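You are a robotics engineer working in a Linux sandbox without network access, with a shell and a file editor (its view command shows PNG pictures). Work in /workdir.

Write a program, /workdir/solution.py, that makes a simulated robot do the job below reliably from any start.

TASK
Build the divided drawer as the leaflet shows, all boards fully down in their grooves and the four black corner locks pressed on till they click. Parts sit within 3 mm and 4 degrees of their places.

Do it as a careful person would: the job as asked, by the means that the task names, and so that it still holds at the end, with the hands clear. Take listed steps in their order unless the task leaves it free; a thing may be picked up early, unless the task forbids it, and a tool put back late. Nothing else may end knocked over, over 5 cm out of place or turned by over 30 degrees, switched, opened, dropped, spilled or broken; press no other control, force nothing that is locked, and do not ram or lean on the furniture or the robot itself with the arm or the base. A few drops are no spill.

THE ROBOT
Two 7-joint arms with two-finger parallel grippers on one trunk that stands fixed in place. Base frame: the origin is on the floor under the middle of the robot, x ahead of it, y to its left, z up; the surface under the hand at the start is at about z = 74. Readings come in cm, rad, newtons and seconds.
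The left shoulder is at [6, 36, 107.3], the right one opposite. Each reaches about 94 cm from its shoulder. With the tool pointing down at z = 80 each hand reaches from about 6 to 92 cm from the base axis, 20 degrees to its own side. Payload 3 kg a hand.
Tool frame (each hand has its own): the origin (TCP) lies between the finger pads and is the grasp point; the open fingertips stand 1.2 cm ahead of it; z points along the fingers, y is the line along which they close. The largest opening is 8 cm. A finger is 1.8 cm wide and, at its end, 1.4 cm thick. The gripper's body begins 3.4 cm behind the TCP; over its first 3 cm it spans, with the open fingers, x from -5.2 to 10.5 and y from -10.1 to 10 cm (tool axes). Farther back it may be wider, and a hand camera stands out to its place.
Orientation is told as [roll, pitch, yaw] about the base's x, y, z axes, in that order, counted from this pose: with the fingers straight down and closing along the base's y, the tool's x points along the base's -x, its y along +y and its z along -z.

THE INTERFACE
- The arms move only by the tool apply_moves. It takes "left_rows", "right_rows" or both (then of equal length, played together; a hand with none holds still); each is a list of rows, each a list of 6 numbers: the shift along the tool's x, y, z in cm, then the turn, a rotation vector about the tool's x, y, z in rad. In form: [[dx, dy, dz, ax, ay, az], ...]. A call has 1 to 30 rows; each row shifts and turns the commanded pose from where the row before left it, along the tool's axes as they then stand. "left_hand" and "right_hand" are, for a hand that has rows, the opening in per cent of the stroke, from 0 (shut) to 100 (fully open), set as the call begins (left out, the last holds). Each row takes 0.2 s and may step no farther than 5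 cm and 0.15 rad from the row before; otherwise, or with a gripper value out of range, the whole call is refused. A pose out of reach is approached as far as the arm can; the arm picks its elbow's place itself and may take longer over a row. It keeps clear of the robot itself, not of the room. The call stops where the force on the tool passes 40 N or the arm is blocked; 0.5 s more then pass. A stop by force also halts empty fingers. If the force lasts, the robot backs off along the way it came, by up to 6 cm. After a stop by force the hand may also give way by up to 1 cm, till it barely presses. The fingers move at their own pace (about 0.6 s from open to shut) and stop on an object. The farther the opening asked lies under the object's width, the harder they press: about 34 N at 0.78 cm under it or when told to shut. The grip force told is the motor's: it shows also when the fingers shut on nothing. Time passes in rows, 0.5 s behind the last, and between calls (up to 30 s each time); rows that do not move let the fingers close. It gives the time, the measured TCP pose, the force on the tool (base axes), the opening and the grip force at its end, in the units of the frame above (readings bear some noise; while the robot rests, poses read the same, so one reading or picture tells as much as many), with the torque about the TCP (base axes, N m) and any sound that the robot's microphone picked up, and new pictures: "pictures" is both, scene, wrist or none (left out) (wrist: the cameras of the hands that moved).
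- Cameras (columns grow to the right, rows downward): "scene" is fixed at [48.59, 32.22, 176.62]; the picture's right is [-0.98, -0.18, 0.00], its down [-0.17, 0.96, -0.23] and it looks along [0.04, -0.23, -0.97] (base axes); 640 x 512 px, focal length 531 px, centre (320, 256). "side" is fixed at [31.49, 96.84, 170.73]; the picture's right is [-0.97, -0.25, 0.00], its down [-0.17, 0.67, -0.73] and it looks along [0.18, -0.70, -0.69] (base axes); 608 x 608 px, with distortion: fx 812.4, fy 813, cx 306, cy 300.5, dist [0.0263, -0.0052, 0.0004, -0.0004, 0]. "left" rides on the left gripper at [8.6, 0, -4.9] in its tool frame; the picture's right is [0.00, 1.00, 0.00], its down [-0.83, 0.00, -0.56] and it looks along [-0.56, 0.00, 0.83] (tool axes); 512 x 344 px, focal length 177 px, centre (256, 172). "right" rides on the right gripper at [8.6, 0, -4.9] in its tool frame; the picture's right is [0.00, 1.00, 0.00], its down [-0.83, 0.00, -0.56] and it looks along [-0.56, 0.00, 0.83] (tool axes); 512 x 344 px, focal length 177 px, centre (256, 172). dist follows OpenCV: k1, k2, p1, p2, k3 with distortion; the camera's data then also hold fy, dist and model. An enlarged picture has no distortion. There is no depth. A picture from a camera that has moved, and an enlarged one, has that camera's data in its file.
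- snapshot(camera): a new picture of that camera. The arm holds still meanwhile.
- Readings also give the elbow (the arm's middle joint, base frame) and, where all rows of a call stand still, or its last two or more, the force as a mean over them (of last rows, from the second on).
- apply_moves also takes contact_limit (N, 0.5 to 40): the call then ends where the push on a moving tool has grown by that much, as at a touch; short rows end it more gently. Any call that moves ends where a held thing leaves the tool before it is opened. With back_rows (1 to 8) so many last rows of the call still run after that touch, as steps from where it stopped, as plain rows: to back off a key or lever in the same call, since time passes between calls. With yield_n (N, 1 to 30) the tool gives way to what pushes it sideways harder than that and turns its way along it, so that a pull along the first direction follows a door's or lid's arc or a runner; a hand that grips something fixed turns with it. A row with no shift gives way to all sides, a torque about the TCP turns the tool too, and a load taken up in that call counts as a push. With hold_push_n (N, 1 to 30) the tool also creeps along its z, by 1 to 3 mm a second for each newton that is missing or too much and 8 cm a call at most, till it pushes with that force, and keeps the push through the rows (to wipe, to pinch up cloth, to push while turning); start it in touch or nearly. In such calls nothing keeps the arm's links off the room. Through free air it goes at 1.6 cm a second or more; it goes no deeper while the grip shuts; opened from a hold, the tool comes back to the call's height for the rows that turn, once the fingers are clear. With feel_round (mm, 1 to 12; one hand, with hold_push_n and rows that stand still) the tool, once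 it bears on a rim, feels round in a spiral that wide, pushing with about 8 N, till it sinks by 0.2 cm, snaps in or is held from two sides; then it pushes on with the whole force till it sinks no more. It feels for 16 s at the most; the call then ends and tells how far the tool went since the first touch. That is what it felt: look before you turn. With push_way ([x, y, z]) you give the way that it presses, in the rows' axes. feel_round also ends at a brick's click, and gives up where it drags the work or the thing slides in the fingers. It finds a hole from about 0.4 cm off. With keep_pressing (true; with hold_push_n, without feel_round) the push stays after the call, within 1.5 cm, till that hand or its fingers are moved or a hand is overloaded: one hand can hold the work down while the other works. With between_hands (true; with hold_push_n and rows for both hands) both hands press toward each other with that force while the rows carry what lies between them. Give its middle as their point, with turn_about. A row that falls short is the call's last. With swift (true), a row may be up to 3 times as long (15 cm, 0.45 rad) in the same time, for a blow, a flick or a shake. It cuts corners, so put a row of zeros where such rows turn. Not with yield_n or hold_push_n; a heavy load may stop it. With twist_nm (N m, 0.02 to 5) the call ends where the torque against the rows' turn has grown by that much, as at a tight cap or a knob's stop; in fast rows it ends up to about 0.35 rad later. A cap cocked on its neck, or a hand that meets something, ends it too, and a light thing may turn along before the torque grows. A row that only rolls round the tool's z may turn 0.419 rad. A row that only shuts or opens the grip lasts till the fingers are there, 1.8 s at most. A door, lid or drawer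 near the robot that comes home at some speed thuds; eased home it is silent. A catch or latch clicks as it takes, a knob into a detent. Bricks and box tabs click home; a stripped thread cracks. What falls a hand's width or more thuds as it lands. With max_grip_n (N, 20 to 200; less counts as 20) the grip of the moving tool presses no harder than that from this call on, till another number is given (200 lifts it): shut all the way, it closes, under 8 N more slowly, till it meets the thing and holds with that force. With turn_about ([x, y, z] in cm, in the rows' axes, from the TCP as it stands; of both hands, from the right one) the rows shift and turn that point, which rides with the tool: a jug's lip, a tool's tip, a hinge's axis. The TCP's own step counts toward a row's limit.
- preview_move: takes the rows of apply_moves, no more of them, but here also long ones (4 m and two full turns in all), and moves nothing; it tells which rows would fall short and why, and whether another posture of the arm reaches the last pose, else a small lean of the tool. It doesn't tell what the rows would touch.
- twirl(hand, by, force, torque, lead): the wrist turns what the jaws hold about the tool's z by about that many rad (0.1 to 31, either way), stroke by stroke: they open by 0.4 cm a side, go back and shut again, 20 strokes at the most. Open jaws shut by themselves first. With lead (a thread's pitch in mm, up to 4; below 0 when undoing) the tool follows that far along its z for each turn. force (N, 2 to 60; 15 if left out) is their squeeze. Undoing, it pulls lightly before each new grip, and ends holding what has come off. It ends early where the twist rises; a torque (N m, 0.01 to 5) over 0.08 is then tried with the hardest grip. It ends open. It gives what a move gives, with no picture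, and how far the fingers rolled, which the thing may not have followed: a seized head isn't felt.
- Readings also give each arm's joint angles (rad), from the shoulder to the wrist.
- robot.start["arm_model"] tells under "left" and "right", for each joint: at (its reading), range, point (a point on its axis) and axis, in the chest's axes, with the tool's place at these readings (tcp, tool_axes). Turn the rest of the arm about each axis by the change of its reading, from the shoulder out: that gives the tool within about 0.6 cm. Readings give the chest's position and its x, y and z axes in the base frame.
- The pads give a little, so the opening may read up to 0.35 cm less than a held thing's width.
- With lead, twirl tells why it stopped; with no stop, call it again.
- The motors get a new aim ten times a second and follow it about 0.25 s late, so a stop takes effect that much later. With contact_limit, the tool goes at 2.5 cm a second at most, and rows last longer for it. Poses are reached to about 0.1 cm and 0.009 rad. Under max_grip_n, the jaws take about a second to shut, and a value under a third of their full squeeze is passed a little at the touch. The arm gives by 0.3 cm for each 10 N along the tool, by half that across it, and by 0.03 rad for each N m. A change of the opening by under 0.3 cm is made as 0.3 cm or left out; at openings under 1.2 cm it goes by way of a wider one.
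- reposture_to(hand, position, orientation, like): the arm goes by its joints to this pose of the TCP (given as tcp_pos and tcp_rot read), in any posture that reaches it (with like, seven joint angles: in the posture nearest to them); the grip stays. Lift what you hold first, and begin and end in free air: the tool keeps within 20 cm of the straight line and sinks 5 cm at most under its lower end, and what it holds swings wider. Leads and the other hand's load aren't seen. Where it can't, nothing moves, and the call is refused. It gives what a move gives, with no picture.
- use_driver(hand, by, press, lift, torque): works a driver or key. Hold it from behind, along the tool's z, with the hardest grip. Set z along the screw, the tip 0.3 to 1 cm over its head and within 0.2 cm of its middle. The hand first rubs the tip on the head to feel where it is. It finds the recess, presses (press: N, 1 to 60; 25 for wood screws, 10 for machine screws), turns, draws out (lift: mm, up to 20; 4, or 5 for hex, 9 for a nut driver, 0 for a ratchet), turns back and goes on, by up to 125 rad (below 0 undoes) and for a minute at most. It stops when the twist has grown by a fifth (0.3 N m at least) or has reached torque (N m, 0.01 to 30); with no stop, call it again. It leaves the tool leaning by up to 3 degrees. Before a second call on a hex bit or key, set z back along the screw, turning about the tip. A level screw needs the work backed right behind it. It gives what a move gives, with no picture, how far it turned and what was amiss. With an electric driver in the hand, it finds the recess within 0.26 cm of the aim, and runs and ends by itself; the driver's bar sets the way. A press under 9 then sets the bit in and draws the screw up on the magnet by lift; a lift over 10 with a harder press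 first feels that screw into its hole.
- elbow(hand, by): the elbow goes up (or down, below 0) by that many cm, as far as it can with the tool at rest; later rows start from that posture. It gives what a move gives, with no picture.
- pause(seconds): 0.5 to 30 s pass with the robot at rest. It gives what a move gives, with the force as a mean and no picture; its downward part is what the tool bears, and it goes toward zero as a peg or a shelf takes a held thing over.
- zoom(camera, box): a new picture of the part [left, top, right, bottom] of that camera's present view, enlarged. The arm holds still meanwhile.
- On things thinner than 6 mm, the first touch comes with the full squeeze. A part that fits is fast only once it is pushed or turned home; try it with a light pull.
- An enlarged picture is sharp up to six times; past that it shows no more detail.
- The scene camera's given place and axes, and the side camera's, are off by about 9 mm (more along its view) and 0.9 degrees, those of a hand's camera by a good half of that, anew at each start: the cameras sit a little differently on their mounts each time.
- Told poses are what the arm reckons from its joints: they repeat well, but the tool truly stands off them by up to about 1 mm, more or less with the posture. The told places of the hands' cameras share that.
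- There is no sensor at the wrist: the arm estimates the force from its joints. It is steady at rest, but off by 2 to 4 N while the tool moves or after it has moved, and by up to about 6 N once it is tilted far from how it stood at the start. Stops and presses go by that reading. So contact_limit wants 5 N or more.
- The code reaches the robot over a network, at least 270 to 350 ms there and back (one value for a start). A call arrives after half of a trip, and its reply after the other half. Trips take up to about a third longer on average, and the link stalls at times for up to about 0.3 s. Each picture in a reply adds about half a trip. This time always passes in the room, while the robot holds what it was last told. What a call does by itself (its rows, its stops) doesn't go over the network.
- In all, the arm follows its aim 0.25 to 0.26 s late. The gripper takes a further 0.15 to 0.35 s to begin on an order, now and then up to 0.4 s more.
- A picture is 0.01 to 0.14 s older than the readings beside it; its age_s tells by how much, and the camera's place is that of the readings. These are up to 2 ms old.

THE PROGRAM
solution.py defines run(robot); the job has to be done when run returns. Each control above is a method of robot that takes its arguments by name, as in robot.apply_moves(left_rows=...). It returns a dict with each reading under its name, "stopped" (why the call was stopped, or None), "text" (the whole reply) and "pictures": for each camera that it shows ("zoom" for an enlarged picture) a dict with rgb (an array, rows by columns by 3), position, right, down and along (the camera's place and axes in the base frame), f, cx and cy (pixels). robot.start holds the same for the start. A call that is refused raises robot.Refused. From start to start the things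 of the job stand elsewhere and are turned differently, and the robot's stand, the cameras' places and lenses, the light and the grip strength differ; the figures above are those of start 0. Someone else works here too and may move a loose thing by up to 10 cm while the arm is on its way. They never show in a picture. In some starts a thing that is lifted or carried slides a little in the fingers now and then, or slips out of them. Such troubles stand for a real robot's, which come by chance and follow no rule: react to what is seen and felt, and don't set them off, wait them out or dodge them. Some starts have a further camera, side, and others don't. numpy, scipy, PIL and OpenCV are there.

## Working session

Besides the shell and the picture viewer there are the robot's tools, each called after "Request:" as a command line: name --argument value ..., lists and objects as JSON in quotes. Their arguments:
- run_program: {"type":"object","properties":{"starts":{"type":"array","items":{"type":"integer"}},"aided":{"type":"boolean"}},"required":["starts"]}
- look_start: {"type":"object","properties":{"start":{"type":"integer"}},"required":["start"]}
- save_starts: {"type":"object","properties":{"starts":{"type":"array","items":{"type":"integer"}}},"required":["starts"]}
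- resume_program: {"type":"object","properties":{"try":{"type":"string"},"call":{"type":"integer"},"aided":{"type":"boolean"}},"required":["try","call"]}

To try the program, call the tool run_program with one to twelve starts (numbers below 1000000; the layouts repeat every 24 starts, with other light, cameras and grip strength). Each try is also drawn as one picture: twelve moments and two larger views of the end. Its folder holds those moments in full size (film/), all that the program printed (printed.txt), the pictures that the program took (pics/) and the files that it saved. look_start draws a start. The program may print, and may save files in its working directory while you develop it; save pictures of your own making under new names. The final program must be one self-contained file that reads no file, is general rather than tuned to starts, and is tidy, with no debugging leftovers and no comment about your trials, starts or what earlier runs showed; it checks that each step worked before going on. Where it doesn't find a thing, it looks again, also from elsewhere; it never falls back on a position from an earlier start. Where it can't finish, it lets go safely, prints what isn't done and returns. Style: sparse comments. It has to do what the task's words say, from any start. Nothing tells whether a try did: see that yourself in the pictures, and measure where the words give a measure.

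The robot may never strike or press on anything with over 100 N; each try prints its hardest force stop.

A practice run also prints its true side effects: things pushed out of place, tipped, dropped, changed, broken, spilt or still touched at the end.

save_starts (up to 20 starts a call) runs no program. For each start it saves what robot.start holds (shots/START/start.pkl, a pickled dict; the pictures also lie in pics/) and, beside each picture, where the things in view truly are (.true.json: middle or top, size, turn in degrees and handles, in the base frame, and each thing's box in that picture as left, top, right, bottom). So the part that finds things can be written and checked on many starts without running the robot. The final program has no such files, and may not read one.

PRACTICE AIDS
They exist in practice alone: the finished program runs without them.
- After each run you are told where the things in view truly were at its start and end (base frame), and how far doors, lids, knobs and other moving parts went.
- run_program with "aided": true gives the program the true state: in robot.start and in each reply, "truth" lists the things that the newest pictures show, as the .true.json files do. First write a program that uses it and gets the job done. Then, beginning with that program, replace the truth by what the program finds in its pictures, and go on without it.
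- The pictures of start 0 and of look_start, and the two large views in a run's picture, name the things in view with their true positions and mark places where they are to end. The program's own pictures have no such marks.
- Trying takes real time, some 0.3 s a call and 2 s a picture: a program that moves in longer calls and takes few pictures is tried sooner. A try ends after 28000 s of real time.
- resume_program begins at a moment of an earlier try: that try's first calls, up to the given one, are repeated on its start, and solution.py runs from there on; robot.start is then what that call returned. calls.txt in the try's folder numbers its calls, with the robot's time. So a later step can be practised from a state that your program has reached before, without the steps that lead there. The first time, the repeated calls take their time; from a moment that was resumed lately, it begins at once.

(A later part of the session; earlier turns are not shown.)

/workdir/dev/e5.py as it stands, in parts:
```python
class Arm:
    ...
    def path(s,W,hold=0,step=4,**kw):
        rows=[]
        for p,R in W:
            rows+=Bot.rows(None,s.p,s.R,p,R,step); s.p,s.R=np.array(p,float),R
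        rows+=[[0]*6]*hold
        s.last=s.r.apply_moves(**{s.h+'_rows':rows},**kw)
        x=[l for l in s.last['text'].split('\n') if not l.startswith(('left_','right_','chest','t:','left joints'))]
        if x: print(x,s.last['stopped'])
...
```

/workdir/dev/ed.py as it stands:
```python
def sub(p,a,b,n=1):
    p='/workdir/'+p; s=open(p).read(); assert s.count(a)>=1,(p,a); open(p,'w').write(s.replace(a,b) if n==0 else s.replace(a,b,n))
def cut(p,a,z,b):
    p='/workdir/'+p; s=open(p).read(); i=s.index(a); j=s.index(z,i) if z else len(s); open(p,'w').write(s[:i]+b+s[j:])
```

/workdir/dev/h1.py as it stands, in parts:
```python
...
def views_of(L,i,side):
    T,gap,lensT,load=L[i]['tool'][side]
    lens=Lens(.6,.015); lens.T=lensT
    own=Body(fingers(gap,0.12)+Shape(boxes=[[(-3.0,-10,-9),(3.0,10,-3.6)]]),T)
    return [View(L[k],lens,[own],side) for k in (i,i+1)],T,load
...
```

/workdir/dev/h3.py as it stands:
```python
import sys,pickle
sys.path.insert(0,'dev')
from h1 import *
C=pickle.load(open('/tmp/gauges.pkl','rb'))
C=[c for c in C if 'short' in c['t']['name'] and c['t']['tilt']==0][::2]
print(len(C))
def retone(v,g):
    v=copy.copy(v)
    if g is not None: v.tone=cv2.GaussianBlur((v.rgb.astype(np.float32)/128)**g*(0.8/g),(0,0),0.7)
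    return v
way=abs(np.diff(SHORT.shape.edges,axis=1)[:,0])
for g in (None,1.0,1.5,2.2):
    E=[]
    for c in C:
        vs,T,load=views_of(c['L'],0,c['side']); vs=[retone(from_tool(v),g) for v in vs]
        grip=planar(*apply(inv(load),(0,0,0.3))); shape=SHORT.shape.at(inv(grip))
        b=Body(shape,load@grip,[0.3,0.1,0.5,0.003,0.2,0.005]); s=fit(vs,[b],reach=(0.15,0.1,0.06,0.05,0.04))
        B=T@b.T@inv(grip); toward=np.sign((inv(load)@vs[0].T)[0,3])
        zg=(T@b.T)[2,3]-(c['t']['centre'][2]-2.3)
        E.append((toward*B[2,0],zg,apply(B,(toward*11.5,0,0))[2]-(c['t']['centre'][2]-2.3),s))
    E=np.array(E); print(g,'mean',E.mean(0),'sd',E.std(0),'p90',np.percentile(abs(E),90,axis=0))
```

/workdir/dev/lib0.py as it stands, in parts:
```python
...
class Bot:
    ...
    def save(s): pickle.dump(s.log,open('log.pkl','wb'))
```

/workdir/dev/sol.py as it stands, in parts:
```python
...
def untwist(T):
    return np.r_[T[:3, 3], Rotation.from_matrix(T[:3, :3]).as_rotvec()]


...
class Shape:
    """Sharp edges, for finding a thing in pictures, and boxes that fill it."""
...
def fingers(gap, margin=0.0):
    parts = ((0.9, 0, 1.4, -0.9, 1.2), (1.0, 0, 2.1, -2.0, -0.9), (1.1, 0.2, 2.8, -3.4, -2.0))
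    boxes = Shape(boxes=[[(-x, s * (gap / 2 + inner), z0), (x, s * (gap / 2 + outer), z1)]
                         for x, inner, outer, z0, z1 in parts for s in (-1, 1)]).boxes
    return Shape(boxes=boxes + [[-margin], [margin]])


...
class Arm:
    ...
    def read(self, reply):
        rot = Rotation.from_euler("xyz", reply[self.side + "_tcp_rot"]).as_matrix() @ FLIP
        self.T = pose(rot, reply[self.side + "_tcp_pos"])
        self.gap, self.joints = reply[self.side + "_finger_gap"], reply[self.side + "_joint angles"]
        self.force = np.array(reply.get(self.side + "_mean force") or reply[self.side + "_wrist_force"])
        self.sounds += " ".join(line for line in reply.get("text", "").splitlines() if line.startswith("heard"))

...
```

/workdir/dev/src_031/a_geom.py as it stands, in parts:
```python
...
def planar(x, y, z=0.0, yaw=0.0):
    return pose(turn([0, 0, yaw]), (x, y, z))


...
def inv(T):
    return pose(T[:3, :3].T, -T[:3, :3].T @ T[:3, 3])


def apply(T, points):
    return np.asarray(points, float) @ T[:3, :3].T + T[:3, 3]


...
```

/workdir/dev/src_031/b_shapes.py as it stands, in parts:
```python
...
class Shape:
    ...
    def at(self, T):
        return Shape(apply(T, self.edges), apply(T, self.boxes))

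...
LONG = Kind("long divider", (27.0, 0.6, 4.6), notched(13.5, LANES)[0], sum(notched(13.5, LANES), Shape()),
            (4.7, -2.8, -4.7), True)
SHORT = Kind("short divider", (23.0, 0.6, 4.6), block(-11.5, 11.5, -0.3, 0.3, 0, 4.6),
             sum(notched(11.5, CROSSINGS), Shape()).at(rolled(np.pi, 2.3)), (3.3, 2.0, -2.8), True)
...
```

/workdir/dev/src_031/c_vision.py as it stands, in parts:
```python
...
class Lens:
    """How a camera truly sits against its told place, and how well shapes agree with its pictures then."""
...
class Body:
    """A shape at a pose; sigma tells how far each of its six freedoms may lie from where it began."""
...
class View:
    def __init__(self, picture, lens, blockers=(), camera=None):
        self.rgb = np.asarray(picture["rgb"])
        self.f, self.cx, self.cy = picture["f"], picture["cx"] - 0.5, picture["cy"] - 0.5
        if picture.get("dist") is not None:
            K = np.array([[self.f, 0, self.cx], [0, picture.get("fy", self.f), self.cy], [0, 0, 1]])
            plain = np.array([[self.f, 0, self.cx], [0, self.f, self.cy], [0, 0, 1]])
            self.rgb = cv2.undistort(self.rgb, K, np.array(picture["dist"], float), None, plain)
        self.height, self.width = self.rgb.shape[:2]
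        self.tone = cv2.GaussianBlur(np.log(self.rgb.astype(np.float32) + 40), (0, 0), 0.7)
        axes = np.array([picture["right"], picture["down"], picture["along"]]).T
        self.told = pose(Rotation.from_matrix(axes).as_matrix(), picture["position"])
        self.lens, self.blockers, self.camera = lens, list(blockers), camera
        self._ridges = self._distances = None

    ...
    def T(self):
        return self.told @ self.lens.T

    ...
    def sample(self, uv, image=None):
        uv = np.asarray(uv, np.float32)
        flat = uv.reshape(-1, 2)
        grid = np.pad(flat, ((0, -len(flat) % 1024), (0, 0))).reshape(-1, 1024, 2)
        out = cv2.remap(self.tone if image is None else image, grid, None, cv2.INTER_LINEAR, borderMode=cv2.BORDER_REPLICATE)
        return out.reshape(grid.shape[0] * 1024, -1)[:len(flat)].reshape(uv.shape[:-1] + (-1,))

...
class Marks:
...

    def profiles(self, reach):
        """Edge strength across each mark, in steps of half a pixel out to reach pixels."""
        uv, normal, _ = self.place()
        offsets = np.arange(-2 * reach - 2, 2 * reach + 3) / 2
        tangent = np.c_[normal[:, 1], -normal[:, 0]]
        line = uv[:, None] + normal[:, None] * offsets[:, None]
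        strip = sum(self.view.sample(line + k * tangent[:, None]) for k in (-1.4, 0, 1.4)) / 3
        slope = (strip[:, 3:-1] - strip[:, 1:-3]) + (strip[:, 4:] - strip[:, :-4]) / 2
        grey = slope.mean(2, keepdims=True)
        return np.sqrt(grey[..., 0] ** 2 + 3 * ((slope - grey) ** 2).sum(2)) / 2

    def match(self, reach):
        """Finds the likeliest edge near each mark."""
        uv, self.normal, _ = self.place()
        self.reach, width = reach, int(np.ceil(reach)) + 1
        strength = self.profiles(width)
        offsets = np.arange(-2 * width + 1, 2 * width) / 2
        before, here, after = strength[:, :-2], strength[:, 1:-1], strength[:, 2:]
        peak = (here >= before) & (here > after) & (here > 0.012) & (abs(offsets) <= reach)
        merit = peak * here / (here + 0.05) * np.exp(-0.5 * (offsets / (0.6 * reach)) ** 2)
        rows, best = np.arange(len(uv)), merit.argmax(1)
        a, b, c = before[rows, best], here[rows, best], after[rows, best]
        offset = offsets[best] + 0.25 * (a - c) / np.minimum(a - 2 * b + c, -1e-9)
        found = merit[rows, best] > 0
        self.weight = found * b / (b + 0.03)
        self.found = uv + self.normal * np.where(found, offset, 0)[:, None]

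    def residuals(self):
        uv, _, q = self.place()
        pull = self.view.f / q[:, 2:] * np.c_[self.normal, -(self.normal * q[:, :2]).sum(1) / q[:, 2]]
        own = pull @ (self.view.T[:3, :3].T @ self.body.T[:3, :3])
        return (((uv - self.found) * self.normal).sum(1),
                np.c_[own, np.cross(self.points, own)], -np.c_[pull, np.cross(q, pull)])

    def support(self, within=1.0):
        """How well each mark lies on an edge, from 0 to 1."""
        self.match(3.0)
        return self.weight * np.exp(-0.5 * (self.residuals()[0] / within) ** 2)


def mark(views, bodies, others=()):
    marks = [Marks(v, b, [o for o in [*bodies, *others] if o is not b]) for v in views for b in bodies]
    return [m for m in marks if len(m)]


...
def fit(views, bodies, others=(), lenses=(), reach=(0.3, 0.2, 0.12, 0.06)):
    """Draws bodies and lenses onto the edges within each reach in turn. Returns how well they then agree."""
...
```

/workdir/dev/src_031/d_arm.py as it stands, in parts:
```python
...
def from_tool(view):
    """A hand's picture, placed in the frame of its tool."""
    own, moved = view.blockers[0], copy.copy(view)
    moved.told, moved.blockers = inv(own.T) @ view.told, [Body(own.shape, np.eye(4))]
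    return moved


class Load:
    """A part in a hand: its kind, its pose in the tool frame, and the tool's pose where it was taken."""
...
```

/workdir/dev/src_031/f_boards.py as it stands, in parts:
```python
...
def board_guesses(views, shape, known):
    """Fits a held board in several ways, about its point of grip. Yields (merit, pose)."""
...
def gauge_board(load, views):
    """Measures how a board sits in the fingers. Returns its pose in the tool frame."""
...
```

```bash
cd /workdir; python3 - <<'E'
exec(open('dev/ed.py').read())
p='src/c_vision.py'
sub(p,"""(0, 0), 0.7)
        axes""","""(0, 0), 0.7)
        self.light = cv2.GaussianBlur((self.rgb.astype(np.float32) / 255) ** 2.2, (0, 0), 0.7)
        axes""")
sub(p,"def profiles(self, reach):","def profiles(self, reach, image):")
sub(p,"self.view.sample(line + k * tangent[:, None])","self.view.sample(line + k * tangent[:, None], image)")
cut(p,"        strength = self.profiles(width)","    def residuals","""        strength, light = self.profiles(width, self.view.tone), self.profiles(width, self.view.light)
        offsets = np.arange(-2 * width + 1, 2 * width) / 2
        before, here, after = strength[:, :-2], strength[:, 1:-1], strength[:, 2:]
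        peak = (here >= before) & (here > after) & (here > 0.012) & (abs(offsets) <= reach)
        merit = peak * here / (here + 0.05) * np.exp(-0.5 * (offsets / (0.6 * reach)) ** 2)
        rows, best = np.arange(len(uv)), merit.argmax(1)
        found = merit[rows, best] > 0
        self.weight = found * here[rows, best] / (here[rows, best] + 0.03)
        for _ in range(2):  # a blurred edge is steepest at its true place in linear light only
            best = np.clip(best + light[rows[:, None], best[:, None] + (0, 1, 2)].argmax(1) - 1, 0, len(offsets) - 1)
        a, b, c = light[rows[:, None], best[:, None] + (0, 1, 2)].T
        offset = offsets[best] + np.clip(0.25 * (a - c) / np.minimum(a - 2 * b + c, -1e-9), -0.25, 0.25)
        self.found = uv + self.normal * np.where(found, offset, 0)[:, None]

""")
E
cp dev/sol.py /tmp/sol_old.py; dev/build.sh hook.py; sed -i 's/for g in (None,1.0,1.5,2.2)/for g in (None,)/' dev/h3.py; python3 dev/h3.py
cat > dev/h4.py <<'E'
import sys,pickle,glob,numpy as np
sys.path[:0]=['dev','/tmp']
import sol,sol_old
np.set_printoptions(precision=3,suppress=True,linewidth=200)
R={m.__name__:[] for m in (sol,sol_old)}
for run in sorted(glob.glob('runs/029_*')+glob.glob('runs/03*')):
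    L=pickle.load(open(run+'/log.pkl','rb'))
    for side in('left','right'):
        P=[p for p in L if p['cam']==side and np.allclose(p['tool'][side][2],np.eye(4)) and p['tool'][side][3] is None][-4:]
        A=[p for p in L if p['cam']==side and not np.allclose(p['tool'][side][2],np.eye(4))]
        if len(P)<3 or not A or A[0]['call']>40: continue
        row=[]
        for m in (sol,sol_old):
            lens=m.Lens(.6,.015); lens.T=A[0]['tool'][side][2].copy()
            vs=[m.View(p,lens,[m.Body(m.fingers(p['tool'][side][1],0.12)+m.Shape(boxes=[[(-3.0,-10,-9),(3.0,10,-3.6)]]),p['tool'][side][0])]) for p in P]
            b=m.Body(m.BASE,A[0]['stands'][0],[3,3,.1,.002,.002,.1])
            q=m.fit(vs,[b],lenses=[lens],reach=(.3,.2,.12,.06,.06,.06))
            mk=m.mark(vs,[b]); [k.match(2.) for k in mk]
            r=np.concatenate([k.residuals()[0][k.weight>.4] for k in mk])
            row.append((q,np.median(abs(r)),*m.untwist(lens.T)[:3],b.T[2,3]))
        print(run[5:],side,np.array(row[0]),np.array(row[1]))
E
python3 dev/h4.py
```

```text
2475 solution.py
96
None mean [-0.     3.072  0.126  0.772] sd [0.011 0.391 0.235 0.085] p90 [0.016 3.469 0.22  0.822]
029_start79 left [ 0.732  0.122 -0.414 -0.396  0.76  74.073] [ 0.682  0.23  -0.414 -0.4    0.755 74.061]
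029_start80 left [ 0.709  0.15   0.116  0.127 -1.188 74.072] [ 0.633  0.308  0.13   0.142 -1.218 74.062]
029_start82 left [ 0.713  0.115  0.082 -0.163  0.038 74.037] [ 0.674  0.247  0.084 -0.156  0.006 74.055]
029_start83 left [ 0.703  0.163 -0.244 -0.047 -0.142 74.029] [ 0.645  0.289 -0.258 -0.056 -0.16  74.017]
029_start84 left [ 0.707  0.129  0.018 -0.592  1.077 74.086] [ 0.671  0.253  0.024 -0.578  1.069 74.083]
030_start80 left [ 0.706  0.151  0.099  0.137 -1.14  74.026] [ 0.624  0.333  0.113  0.139 -1.173 74.012]
030_start81 right [ 0.703  0.139 -0.666  0.196 -0.847 74.02 ] [ 0.626  0.299 -0.685  0.221 -0.855 74.003]
030_start82 left [ 0.716  0.136  0.07  -0.172  0.029 74.047] [ 0.677  0.254  0.075 -0.165  0.009 74.056]
030_start84 left [ 0.703  0.125  0.049 -0.607  1.103 74.057] [ 0.669  0.243  0.06  -0.603  1.107 74.039]
031_start104 left [ 0.726  0.148  0.4    0.205 -0.449 74.075] [ 0.669  0.27   0.43   0.198 -0.463 74.051]
031_start107 left [ 0.751  0.131 -0.009  0.403  0.269 74.095] [ 0.729  0.172 -0.01   0.4    0.266 74.088]
031_start113 left [ 0.662  0.185  0.242 -0.346  0.065 74.083] [ 0.536  0.426  0.275 -0.376  0.087 74.02 ]
031_start94 left [ 0.72   0.146  0.325 -0.095  0.146 74.065] [ 0.7    0.222  0.328 -0.093  0.148 74.06 ]
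```

```bash
cd /workdir; cat > dev/h5.py <<'E'
import sys,pickle
sys.path.insert(0,'dev')
from h1 import *
C=pickle.load(open('/tmp/gauges.pkl','rb'))
part=int(sys.argv[1])
C=[c for c in C if 'short' in c['t']['name']][part::2]
E=[]
for c in C:
    vs,T,load=views_of(c['L'],0,c['side'])
    G=T@gauge_board(Load(SHORT,load,None),vs); B=T@load
    def err(B): return abs(np.degrees(np.arccos(min(1,B[2,2])))-c['t']['tilt']), *(apply(B,(0,0,2.3))-c['t']['centre'])
    E.append((*err(G),*err(B)))
    if E[-1][0]>1.6 or abs(E[-1][3])>.45: print(c['run'][5:],c['call'],'tilt',c['t']['tilt'],'gauge',np.array(err(G)).round(1),'before',np.array(err(B)).round(1))
E=np.array(E); print(len(E),np.percentile(abs(E),[50,90],axis=0))
E
(python3 dev/h5.py 0 > /tmp/a0 & python3 dev/h5.py 1 > /tmp/a1; wait); cat /tmp/a0 /tmp/a1 | sort | cut -c1-120
```

```text
 [1.546 0.151 0.093 0.329 5.781 0.292 0.088 1.178]]
 [1.613 0.148 0.1   0.32  5.873 0.288 0.094 1.191]]
023_start2 278 tilt 0 gauge [ 6.2 -0.4  0.1 -0.6] before [ 0.4 -0.   0.   0.1]
024_start22 282 tilt 0 gauge [ 1.6 -0.  -0.1  0.4] before [ 1.6  0.  -0.   0.5]
024_start4 429 tilt 3 gauge [ 1.9  0.1 -0.   0.3] before [ 2.7  0.2 -0.   0.7]
024_start4 478 tilt 6 gauge [ 3.  -0.  -0.1  0.6] before [ 5.8  0.3 -0.1  1.2]
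024_start4 594 tilt 8 gauge [ 1.9  0.  -0.   0.3] before [ 6.9  0.3 -0.1  0.9]
025_start12 353 tilt 3 gauge [2.7 0.  0.1 0.3] before [2.7 0.  0.1 0.3]
027_start1 222 tilt 2 gauge [ 1.7 -0.1  0.1  0.3] before [ 1.7 -0.1  0.   0.3]
027_start1 225 tilt 2 gauge [ 1.8 -0.   0.1  0.3] before [ 1.8 -0.1  0.   0.3]
027_start1 228 tilt 2 gauge [ 1.7 -0.   0.1  0.3] before [ 1.7 -0.1  0.1  0.3]
027_start4 323 tilt 2 gauge [ 1.6  0.1 -0.   0.5] before [ 1.7  0.  -0.   0.6]
027_start4 326 tilt 2 gauge [ 1.6  0.  -0.   0.5] before [ 1.7 -0.  -0.   0.6]
027_start4 329 tilt 2 gauge [ 1.6  0.1 -0.   0.5] before [1.7 0.  0.  0.6]
027_start6 167 tilt 0 gauge [ 1.6 -0.2 -0.1  1.9] before [ 0.2  0.2 -0.1  1.9]
027_start6 170 tilt 0 gauge [ 4.5  0.1 -0.1  1. ] before [0.1 0.1 0.  1.9]
027_start6 178 tilt 10 gauge [ 0.4  0.2 -0.2  1. ] before [ 7.6  0.5 -0.2  1.9]
027_start6 182 tilt 2 gauge [ 1.8  0.1 -0.1  0.8] before [ 1.7  0.1 -0.1  0.7]
027_start6 185 tilt 2 gauge [ 1.7  0.1 -0.2  0.8] before [ 1.6  0.1 -0.1  0.8]
027_start6 188 tilt 2 gauge [ 1.7  0.2 -0.2  0.7] before [ 1.6  0.1 -0.1  0.7]
027_start6 194 tilt 3 gauge [ 2.9  0.2 -0.2  0.8] before [ 2.9  0.1 -0.2  0.8]
027_start6 197 tilt 0 gauge [ 2.7  0.1 -0.2  0.6] before [ 0.1  0.  -0.2  0.6]
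031_start94 270 tilt 2 gauge [ 1.4 -0.2  0.1  0.6] before [ 1.5 -0.1  0.1  0.6]
031_start94 273 tilt 2 gauge [ 1.4 -0.2  0.   0.6] before [ 1.5 -0.1  0.   0.6]
031_start94 276 tilt 2 gauge [ 1.5 -0.2  0.1  0.6] before [ 1.5 -0.2  0.1  0.6]
031_start94 286 tilt 4 gauge [ 2.8 -0.1  0.   0.6] before [ 2.7 -0.1  0.   0.6]
031_start94 290 tilt 3 gauge [ 2.6 -0.1  0.1  0.6] before [ 2.6 -0.2  0.1  0.6]
031_start94 293 tilt 3 gauge [ 2.6 -0.2  0.1  0.6] before [ 2.6 -0.2  0.1  0.6]
031_start94 296 tilt 3 gauge [ 2.6 -0.2  0.1  0.7] before [ 2.6 -0.2  0.1  0.7]
031_start94 301 tilt 3 gauge [ 2.6 -0.1  0.1  0.6] before [ 2.5 -0.2  0.1  0.6]
031_start94 305 tilt 3 gauge [ 2.6 -0.2  0.1  0.7] before [ 2.6 -0.1  0.1  0.7]
031_start94 308 tilt 3 gauge [ 2.6 -0.1  0.1  0.6] before [ 2.6 -0.1  0.1  0.7]
031_start94 311 tilt 3 gauge [ 2.6 -0.2  0.   0.7] before [ 2.6 -0.2  0.1  0.7]
031_start94 317 tilt 5 gauge [ 3.7 -0.2  0.1  0.7] before [ 3.8 -0.3  0.1  0.7]
031_start94 321 tilt 4 gauge [ 3.8 -0.2  0.1  0.7] before [ 3.8 -0.2  0.1  0.7]
031_start94 324 tilt 4 gauge [ 3.8 -0.2  0.1  0.7] before [ 3.8 -0.2  0.1  0.8]
031_start94 327 tilt 4 gauge [ 3.8 -0.2  0.1  0.7] before [ 3.8 -0.1  0.1  0.7]
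031_start94 332 tilt 6 gauge [ 5.  -0.2  0.1  0.7] before [ 5.1 -0.3  0.1  0.7]
031_start94 342 tilt 5 gauge [ 4.9 -0.2  0.1  0.8] before [ 4.8 -0.2  0.1  0.8]
031_start94 348 tilt 6 gauge [ 5.2 -0.2  0.1  0.9] before [ 5.2 -0.2  0.1  0.9]
031_start94 358 tilt 5 gauge [ 4.5 -0.2  0.   0.9] before [ 4.5 -0.2  0.1  0.9]
031_start94 364 tilt 6 gauge [ 5.6 -0.3  0.1  1. ] before [ 5.6 -0.3  0.1  1. ]
031_start94 374 tilt 6 gauge [ 2.2 -0.1  0.1  0.4] before [ 5.9 -0.2  0.1  0.9]
031_start94 379 tilt 8 gauge [ 1.9 -0.2  0.1  0.3] before [ 7.4 -0.4  0.1  1. ]
031_start94 389 tilt 4 gauge [ 3.8 -0.2  0.1  0.9] before [ 3.8 -0.2  0.   0.9]
031_start94 405 tilt 4 gauge [ 3.7 -0.2  0.1  0.8] before [ 3.6 -0.2  0.1  0.8]
192 [[0.375 0.046 0.039 0.108 0.516 0.079 0.034 0.143]
192 [[0.39  0.045 0.043 0.118 0.489 0.077 0.034 0.173]
```

```bash
cd /workdir; cat > dev/h6.py <<'E'
import sys,pickle
sys.path.insert(0,'dev')
from h1 import *
C=pickle.load(open('/tmp/gauges.pkl','rb'))
part=int(sys.argv[1]); out=[]
for c in C[part::2]:
    kind=SHORT if 'short' in c['t']['name'] else LONG
    vs,T,load=views_of(c['L'],0,c['side']); vs=[from_tool(v) for v in vs]
    if abs(apply(inv(load),vs[0].T[:3,3])[1])>.3: continue
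    grip=planar(*apply(inv(load),(0,0,0.3))); shape=kind.shape.at(inv(grip))
    way = abs(np.diff(shape.edges, axis=1)[:, 0])
    sides, ends = (Shape(shape.edges[keep], shape.boxes) for keep in (way[:, 0] > 1, (way[:, 0] < 1) & (way[:, 1] > 0.1)))
    def err(B): return np.degrees(np.arccos(min(1,B[2,2])))-c['t']['tilt'], *(apply(B,(0,0,2.3))-c['t']['centre'])
    rows=[]
    for m,G in board_guesses(vs,shape,load@grip):
        f=[]
        for w in (.8,.5,.35):
            s=np.concatenate([k.support(w) for k in mark(vs,[Body(sides,G)])]+[np.zeros(0)]); e=np.concatenate([k.support(w) for k in mark(vs,[Body(ends,G)])]+[np.zeros(0)])
            f+=[s.sum()/(len(s)+10),(e-.4).sum()/(len(e)+4)]
        rows.append((m,*f,*untwist(inv(load@grip)@G)[[0,2,4]],*err(T@G@inv(grip))))
    out.append((c['run'][5:],c['call'],kind.name,np.array(err(T@load)),np.array(rows)))
pickle.dump(out,open(f'/tmp/g{part}.pkl','wb'))
E
(python3 dev/h6.py 0 & python3 dev/h6.py 1; wait)
cat > dev/h7.py <<'E'
import pickle,numpy as np
np.set_printoptions(precision=2,suppress=True,linewidth=200)
D=sum((pickle.load(open(f'/tmp/g{p}.pkl','rb')) for p in (0,1)),[])
def bad(e): return abs(e[0])>1.6 or abs(e[3])>.45 or abs(e[1])>.25
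print(len(D),'before bad',sum(bad(d[3]) for d in D),'no good guess',sum(all(bad(e) for e in d[4][:,-4:]) for d in D))
for k,w in enumerate((.8,.5,.35)):
  for we in (0,k):
    for bonus in (.02,.04,.06,.09,.12):
        n=[0,0]; names=[]
        for d in D:
            r=d[4]; m=r[:,1+2*k]+.5*r[:,2+2*we]-.03*np.hypot(r[:,7],r[:,8])*(np.arange(len(r))>0); m[0]+=bonus
            if bad(r[m.argmax(),-4:]):
                n[int(bad(d[3]))]+=1
                if not bad(d[3]): names.append(d[0]+':'+str(d[1]))
        print(w,we,bonus,n,names[:5])
E
python3 dev/h7.py
```

```text
502 before bad 191 no good guess 3
0.8 0 0.02 [4, 20] ['023_start2:374', '023_start2:278', '024_start12:179', '029_start82:158']
0.8 0 0.04 [3, 30] ['023_start2:374', '023_start2:278', '024_start12:179']
0.8 0 0.06 [2, 38] ['023_start2:374', '023_start2:278']
0.8 0 0.09 [1, 56] ['023_start2:374']
0.8 0 0.12 [1, 72] ['023_start2:374']
0.8 0 0.02 [4, 20] ['023_start2:374', '023_start2:278', '024_start12:179', '029_start82:158']
0.8 0 0.04 [3, 30] ['023_start2:374', '023_start2:278', '024_start12:179']
0.8 0 0.06 [2, 38] ['023_start2:374', '023_start2:278']
0.8 0 0.09 [1, 56] ['023_start2:374']
0.8 0 0.12 [1, 72] ['023_start2:374']
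0.5 0 0.02 [5, 15] ['023_start2:374', '023_start2:278', '024_start12:179', '025_start12:356', '029_start82:158']
0.5 0 0.04 [3, 16] ['023_start2:374', '023_start2:278', '025_start12:356']
0.5 0 0.06 [3, 19] ['023_start2:374', '023_start2:278', '025_start12:356']
0.5 0 0.09 [2, 26] ['023_start2:374', '025_start12:356']
0.5 0 0.12 [1, 33] ['023_start2:374']
0.5 1 0.02 [8, 17] ['023_start2:374', '027_start4:153', '029_start82:161', '023_start2:278', '024_start12:179']
0.5 1 0.04 [5, 18] ['023_start2:374', '023_start2:278', '024_start12:179', '024_start12:187', '025_start12:356']
0.5 1 0.06 [4, 20] ['023_start2:374', '023_start2:278', '024_start12:187', '025_start12:356']
0.5 1 0.09 [2, 26] ['023_start2:374', '025_start12:356']
0.5 1 0.12 [1, 34] ['023_start2:374']
0.35 0 0.02 [5, 16] ['023_start2:374', '029_start82:161', '023_start2:278', '025_start12:356', '029_start82:158']
0.35 0 0.04 [4, 17] ['023_start2:374', '023_start2:278', '025_start12:356', '029_start82:158']
0.35 0 0.06 [3, 17] ['023_start2:374', '023_start2:278', '025_start12:356']
0.35 0 0.09 [3, 20] ['023_start2:374', '023_start2:278', '025_start12:356']
0.35 0 0.12 [2, 23] ['023_start2:374', '025_start12:356']
0.35 2 0.02 [8, 17] ['023_start2:374', '027_start4:153', '029_start82:161', '023_start2:278', '024_start12:187']
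0.35 2 0.04 [6, 18] ['023_start2:374', '027_start4:153', '023_start2:278', '024_start12:187', '025_start12:356']
0.35 2 0.06 [5, 18] ['023_start2:374', '027_start4:153', '023_start2:278', '024_start12:187', '025_start12:356']
0.35 2 0.09 [3, 21] ['023_start2:374', '023_start2:278', '025_start12:356']
0.35 2 0.12 [2, 24] ['023_start2:374', '025_start12:356']
```

```bash
cd /workdir; cat > dev/h8.py <<'E'
import sys,pickle
sys.path.insert(0,'dev')
from h1 import *
from PIL import Image
C=pickle.load(open('/tmp/gauges.pkl','rb'))
D=sum((pickle.load(open(f'/tmp/g{p}.pkl','rb')) for p in (0,1)),[])
ims=[]
for a in sys.argv[1:]:
    run,call=a.split(':')
    c=[c for c in C if c['run'][5:]==run and c['call']==int(call)][0]; d=[d for d in D if d[0]==run and d[1]==int(call)][0]
    r=d[4]; m=r[:,5]+.5*r[:,2]; print(a,c['t'],d[3]); print(r[[0,m[1:].argmax()+1]])
    ims.append(np.hstack([p['rgb'] for p in c['L']]))
Image.fromarray(np.vstack(ims)).save('pics/a.png')
E
python3 dev/h8.py 023_start2:374 023_start2:278 025_start12:356
```

```text
023_start2:374 {'name': 'short divider', 'centre': [52.8, 4.1, 88.5], 'size': [23.0, 0.6, 4.6], 'yaw': 0.0, 'tilt': 0, 'foot_top_z': [86.2, 90.8]} [ 0.362 -0.175 -0.033  0.09 ]
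[[ 0.797  0.832 -0.19   0.805 -0.19   0.764 -0.191  0.149  0.018 -0.     0.377 -0.026 -0.056  0.108]
 [ 0.937  0.802  0.312  0.772  0.307  0.726  0.299  0.716  0.005 -0.011  0.989  0.547 -0.059  0.063]]
023_start2:278 {'name': 'short divider', 'centre': [52.4, -9.1, 88.6], 'size': [23.0, 0.6, 4.6], 'yaw': 0.0, 'tilt': 0, 'foot_top_z': [86.3, 91.0]} [ 0.397 -0.028  0.023  0.116]
[[ 0.88   0.713  0.213  0.642  0.205  0.563  0.193 -0.035 -0.045 -0.001  0.407 -0.063  0.021  0.075]
 [ 0.869  0.763  0.224  0.711  0.213  0.669  0.195 -0.195 -0.017  0.064  3.626 -0.256  0.033 -0.123]]
025_start12:356 {'name': 'long divider', 'centre': [68.6, 3.9, 77.1], 'size': [27.0, 0.6, 4.6], 'yaw': -89.0, 'tilt': 0, 'foot_top_z': [74.8, 79.4]} [0.221 0.065 0.048 0.422]
[[ 0.659  0.763 -0.327  0.666 -0.327  0.569 -0.327 -0.096 -0.042 -0.002  0.33   0.159  0.052  0.375]
 [ 0.653  0.827 -0.314  0.794 -0.314  0.746 -0.315 -0.255 -0.518  0.015  0.641  0.332  0.052 -0.055]]
```

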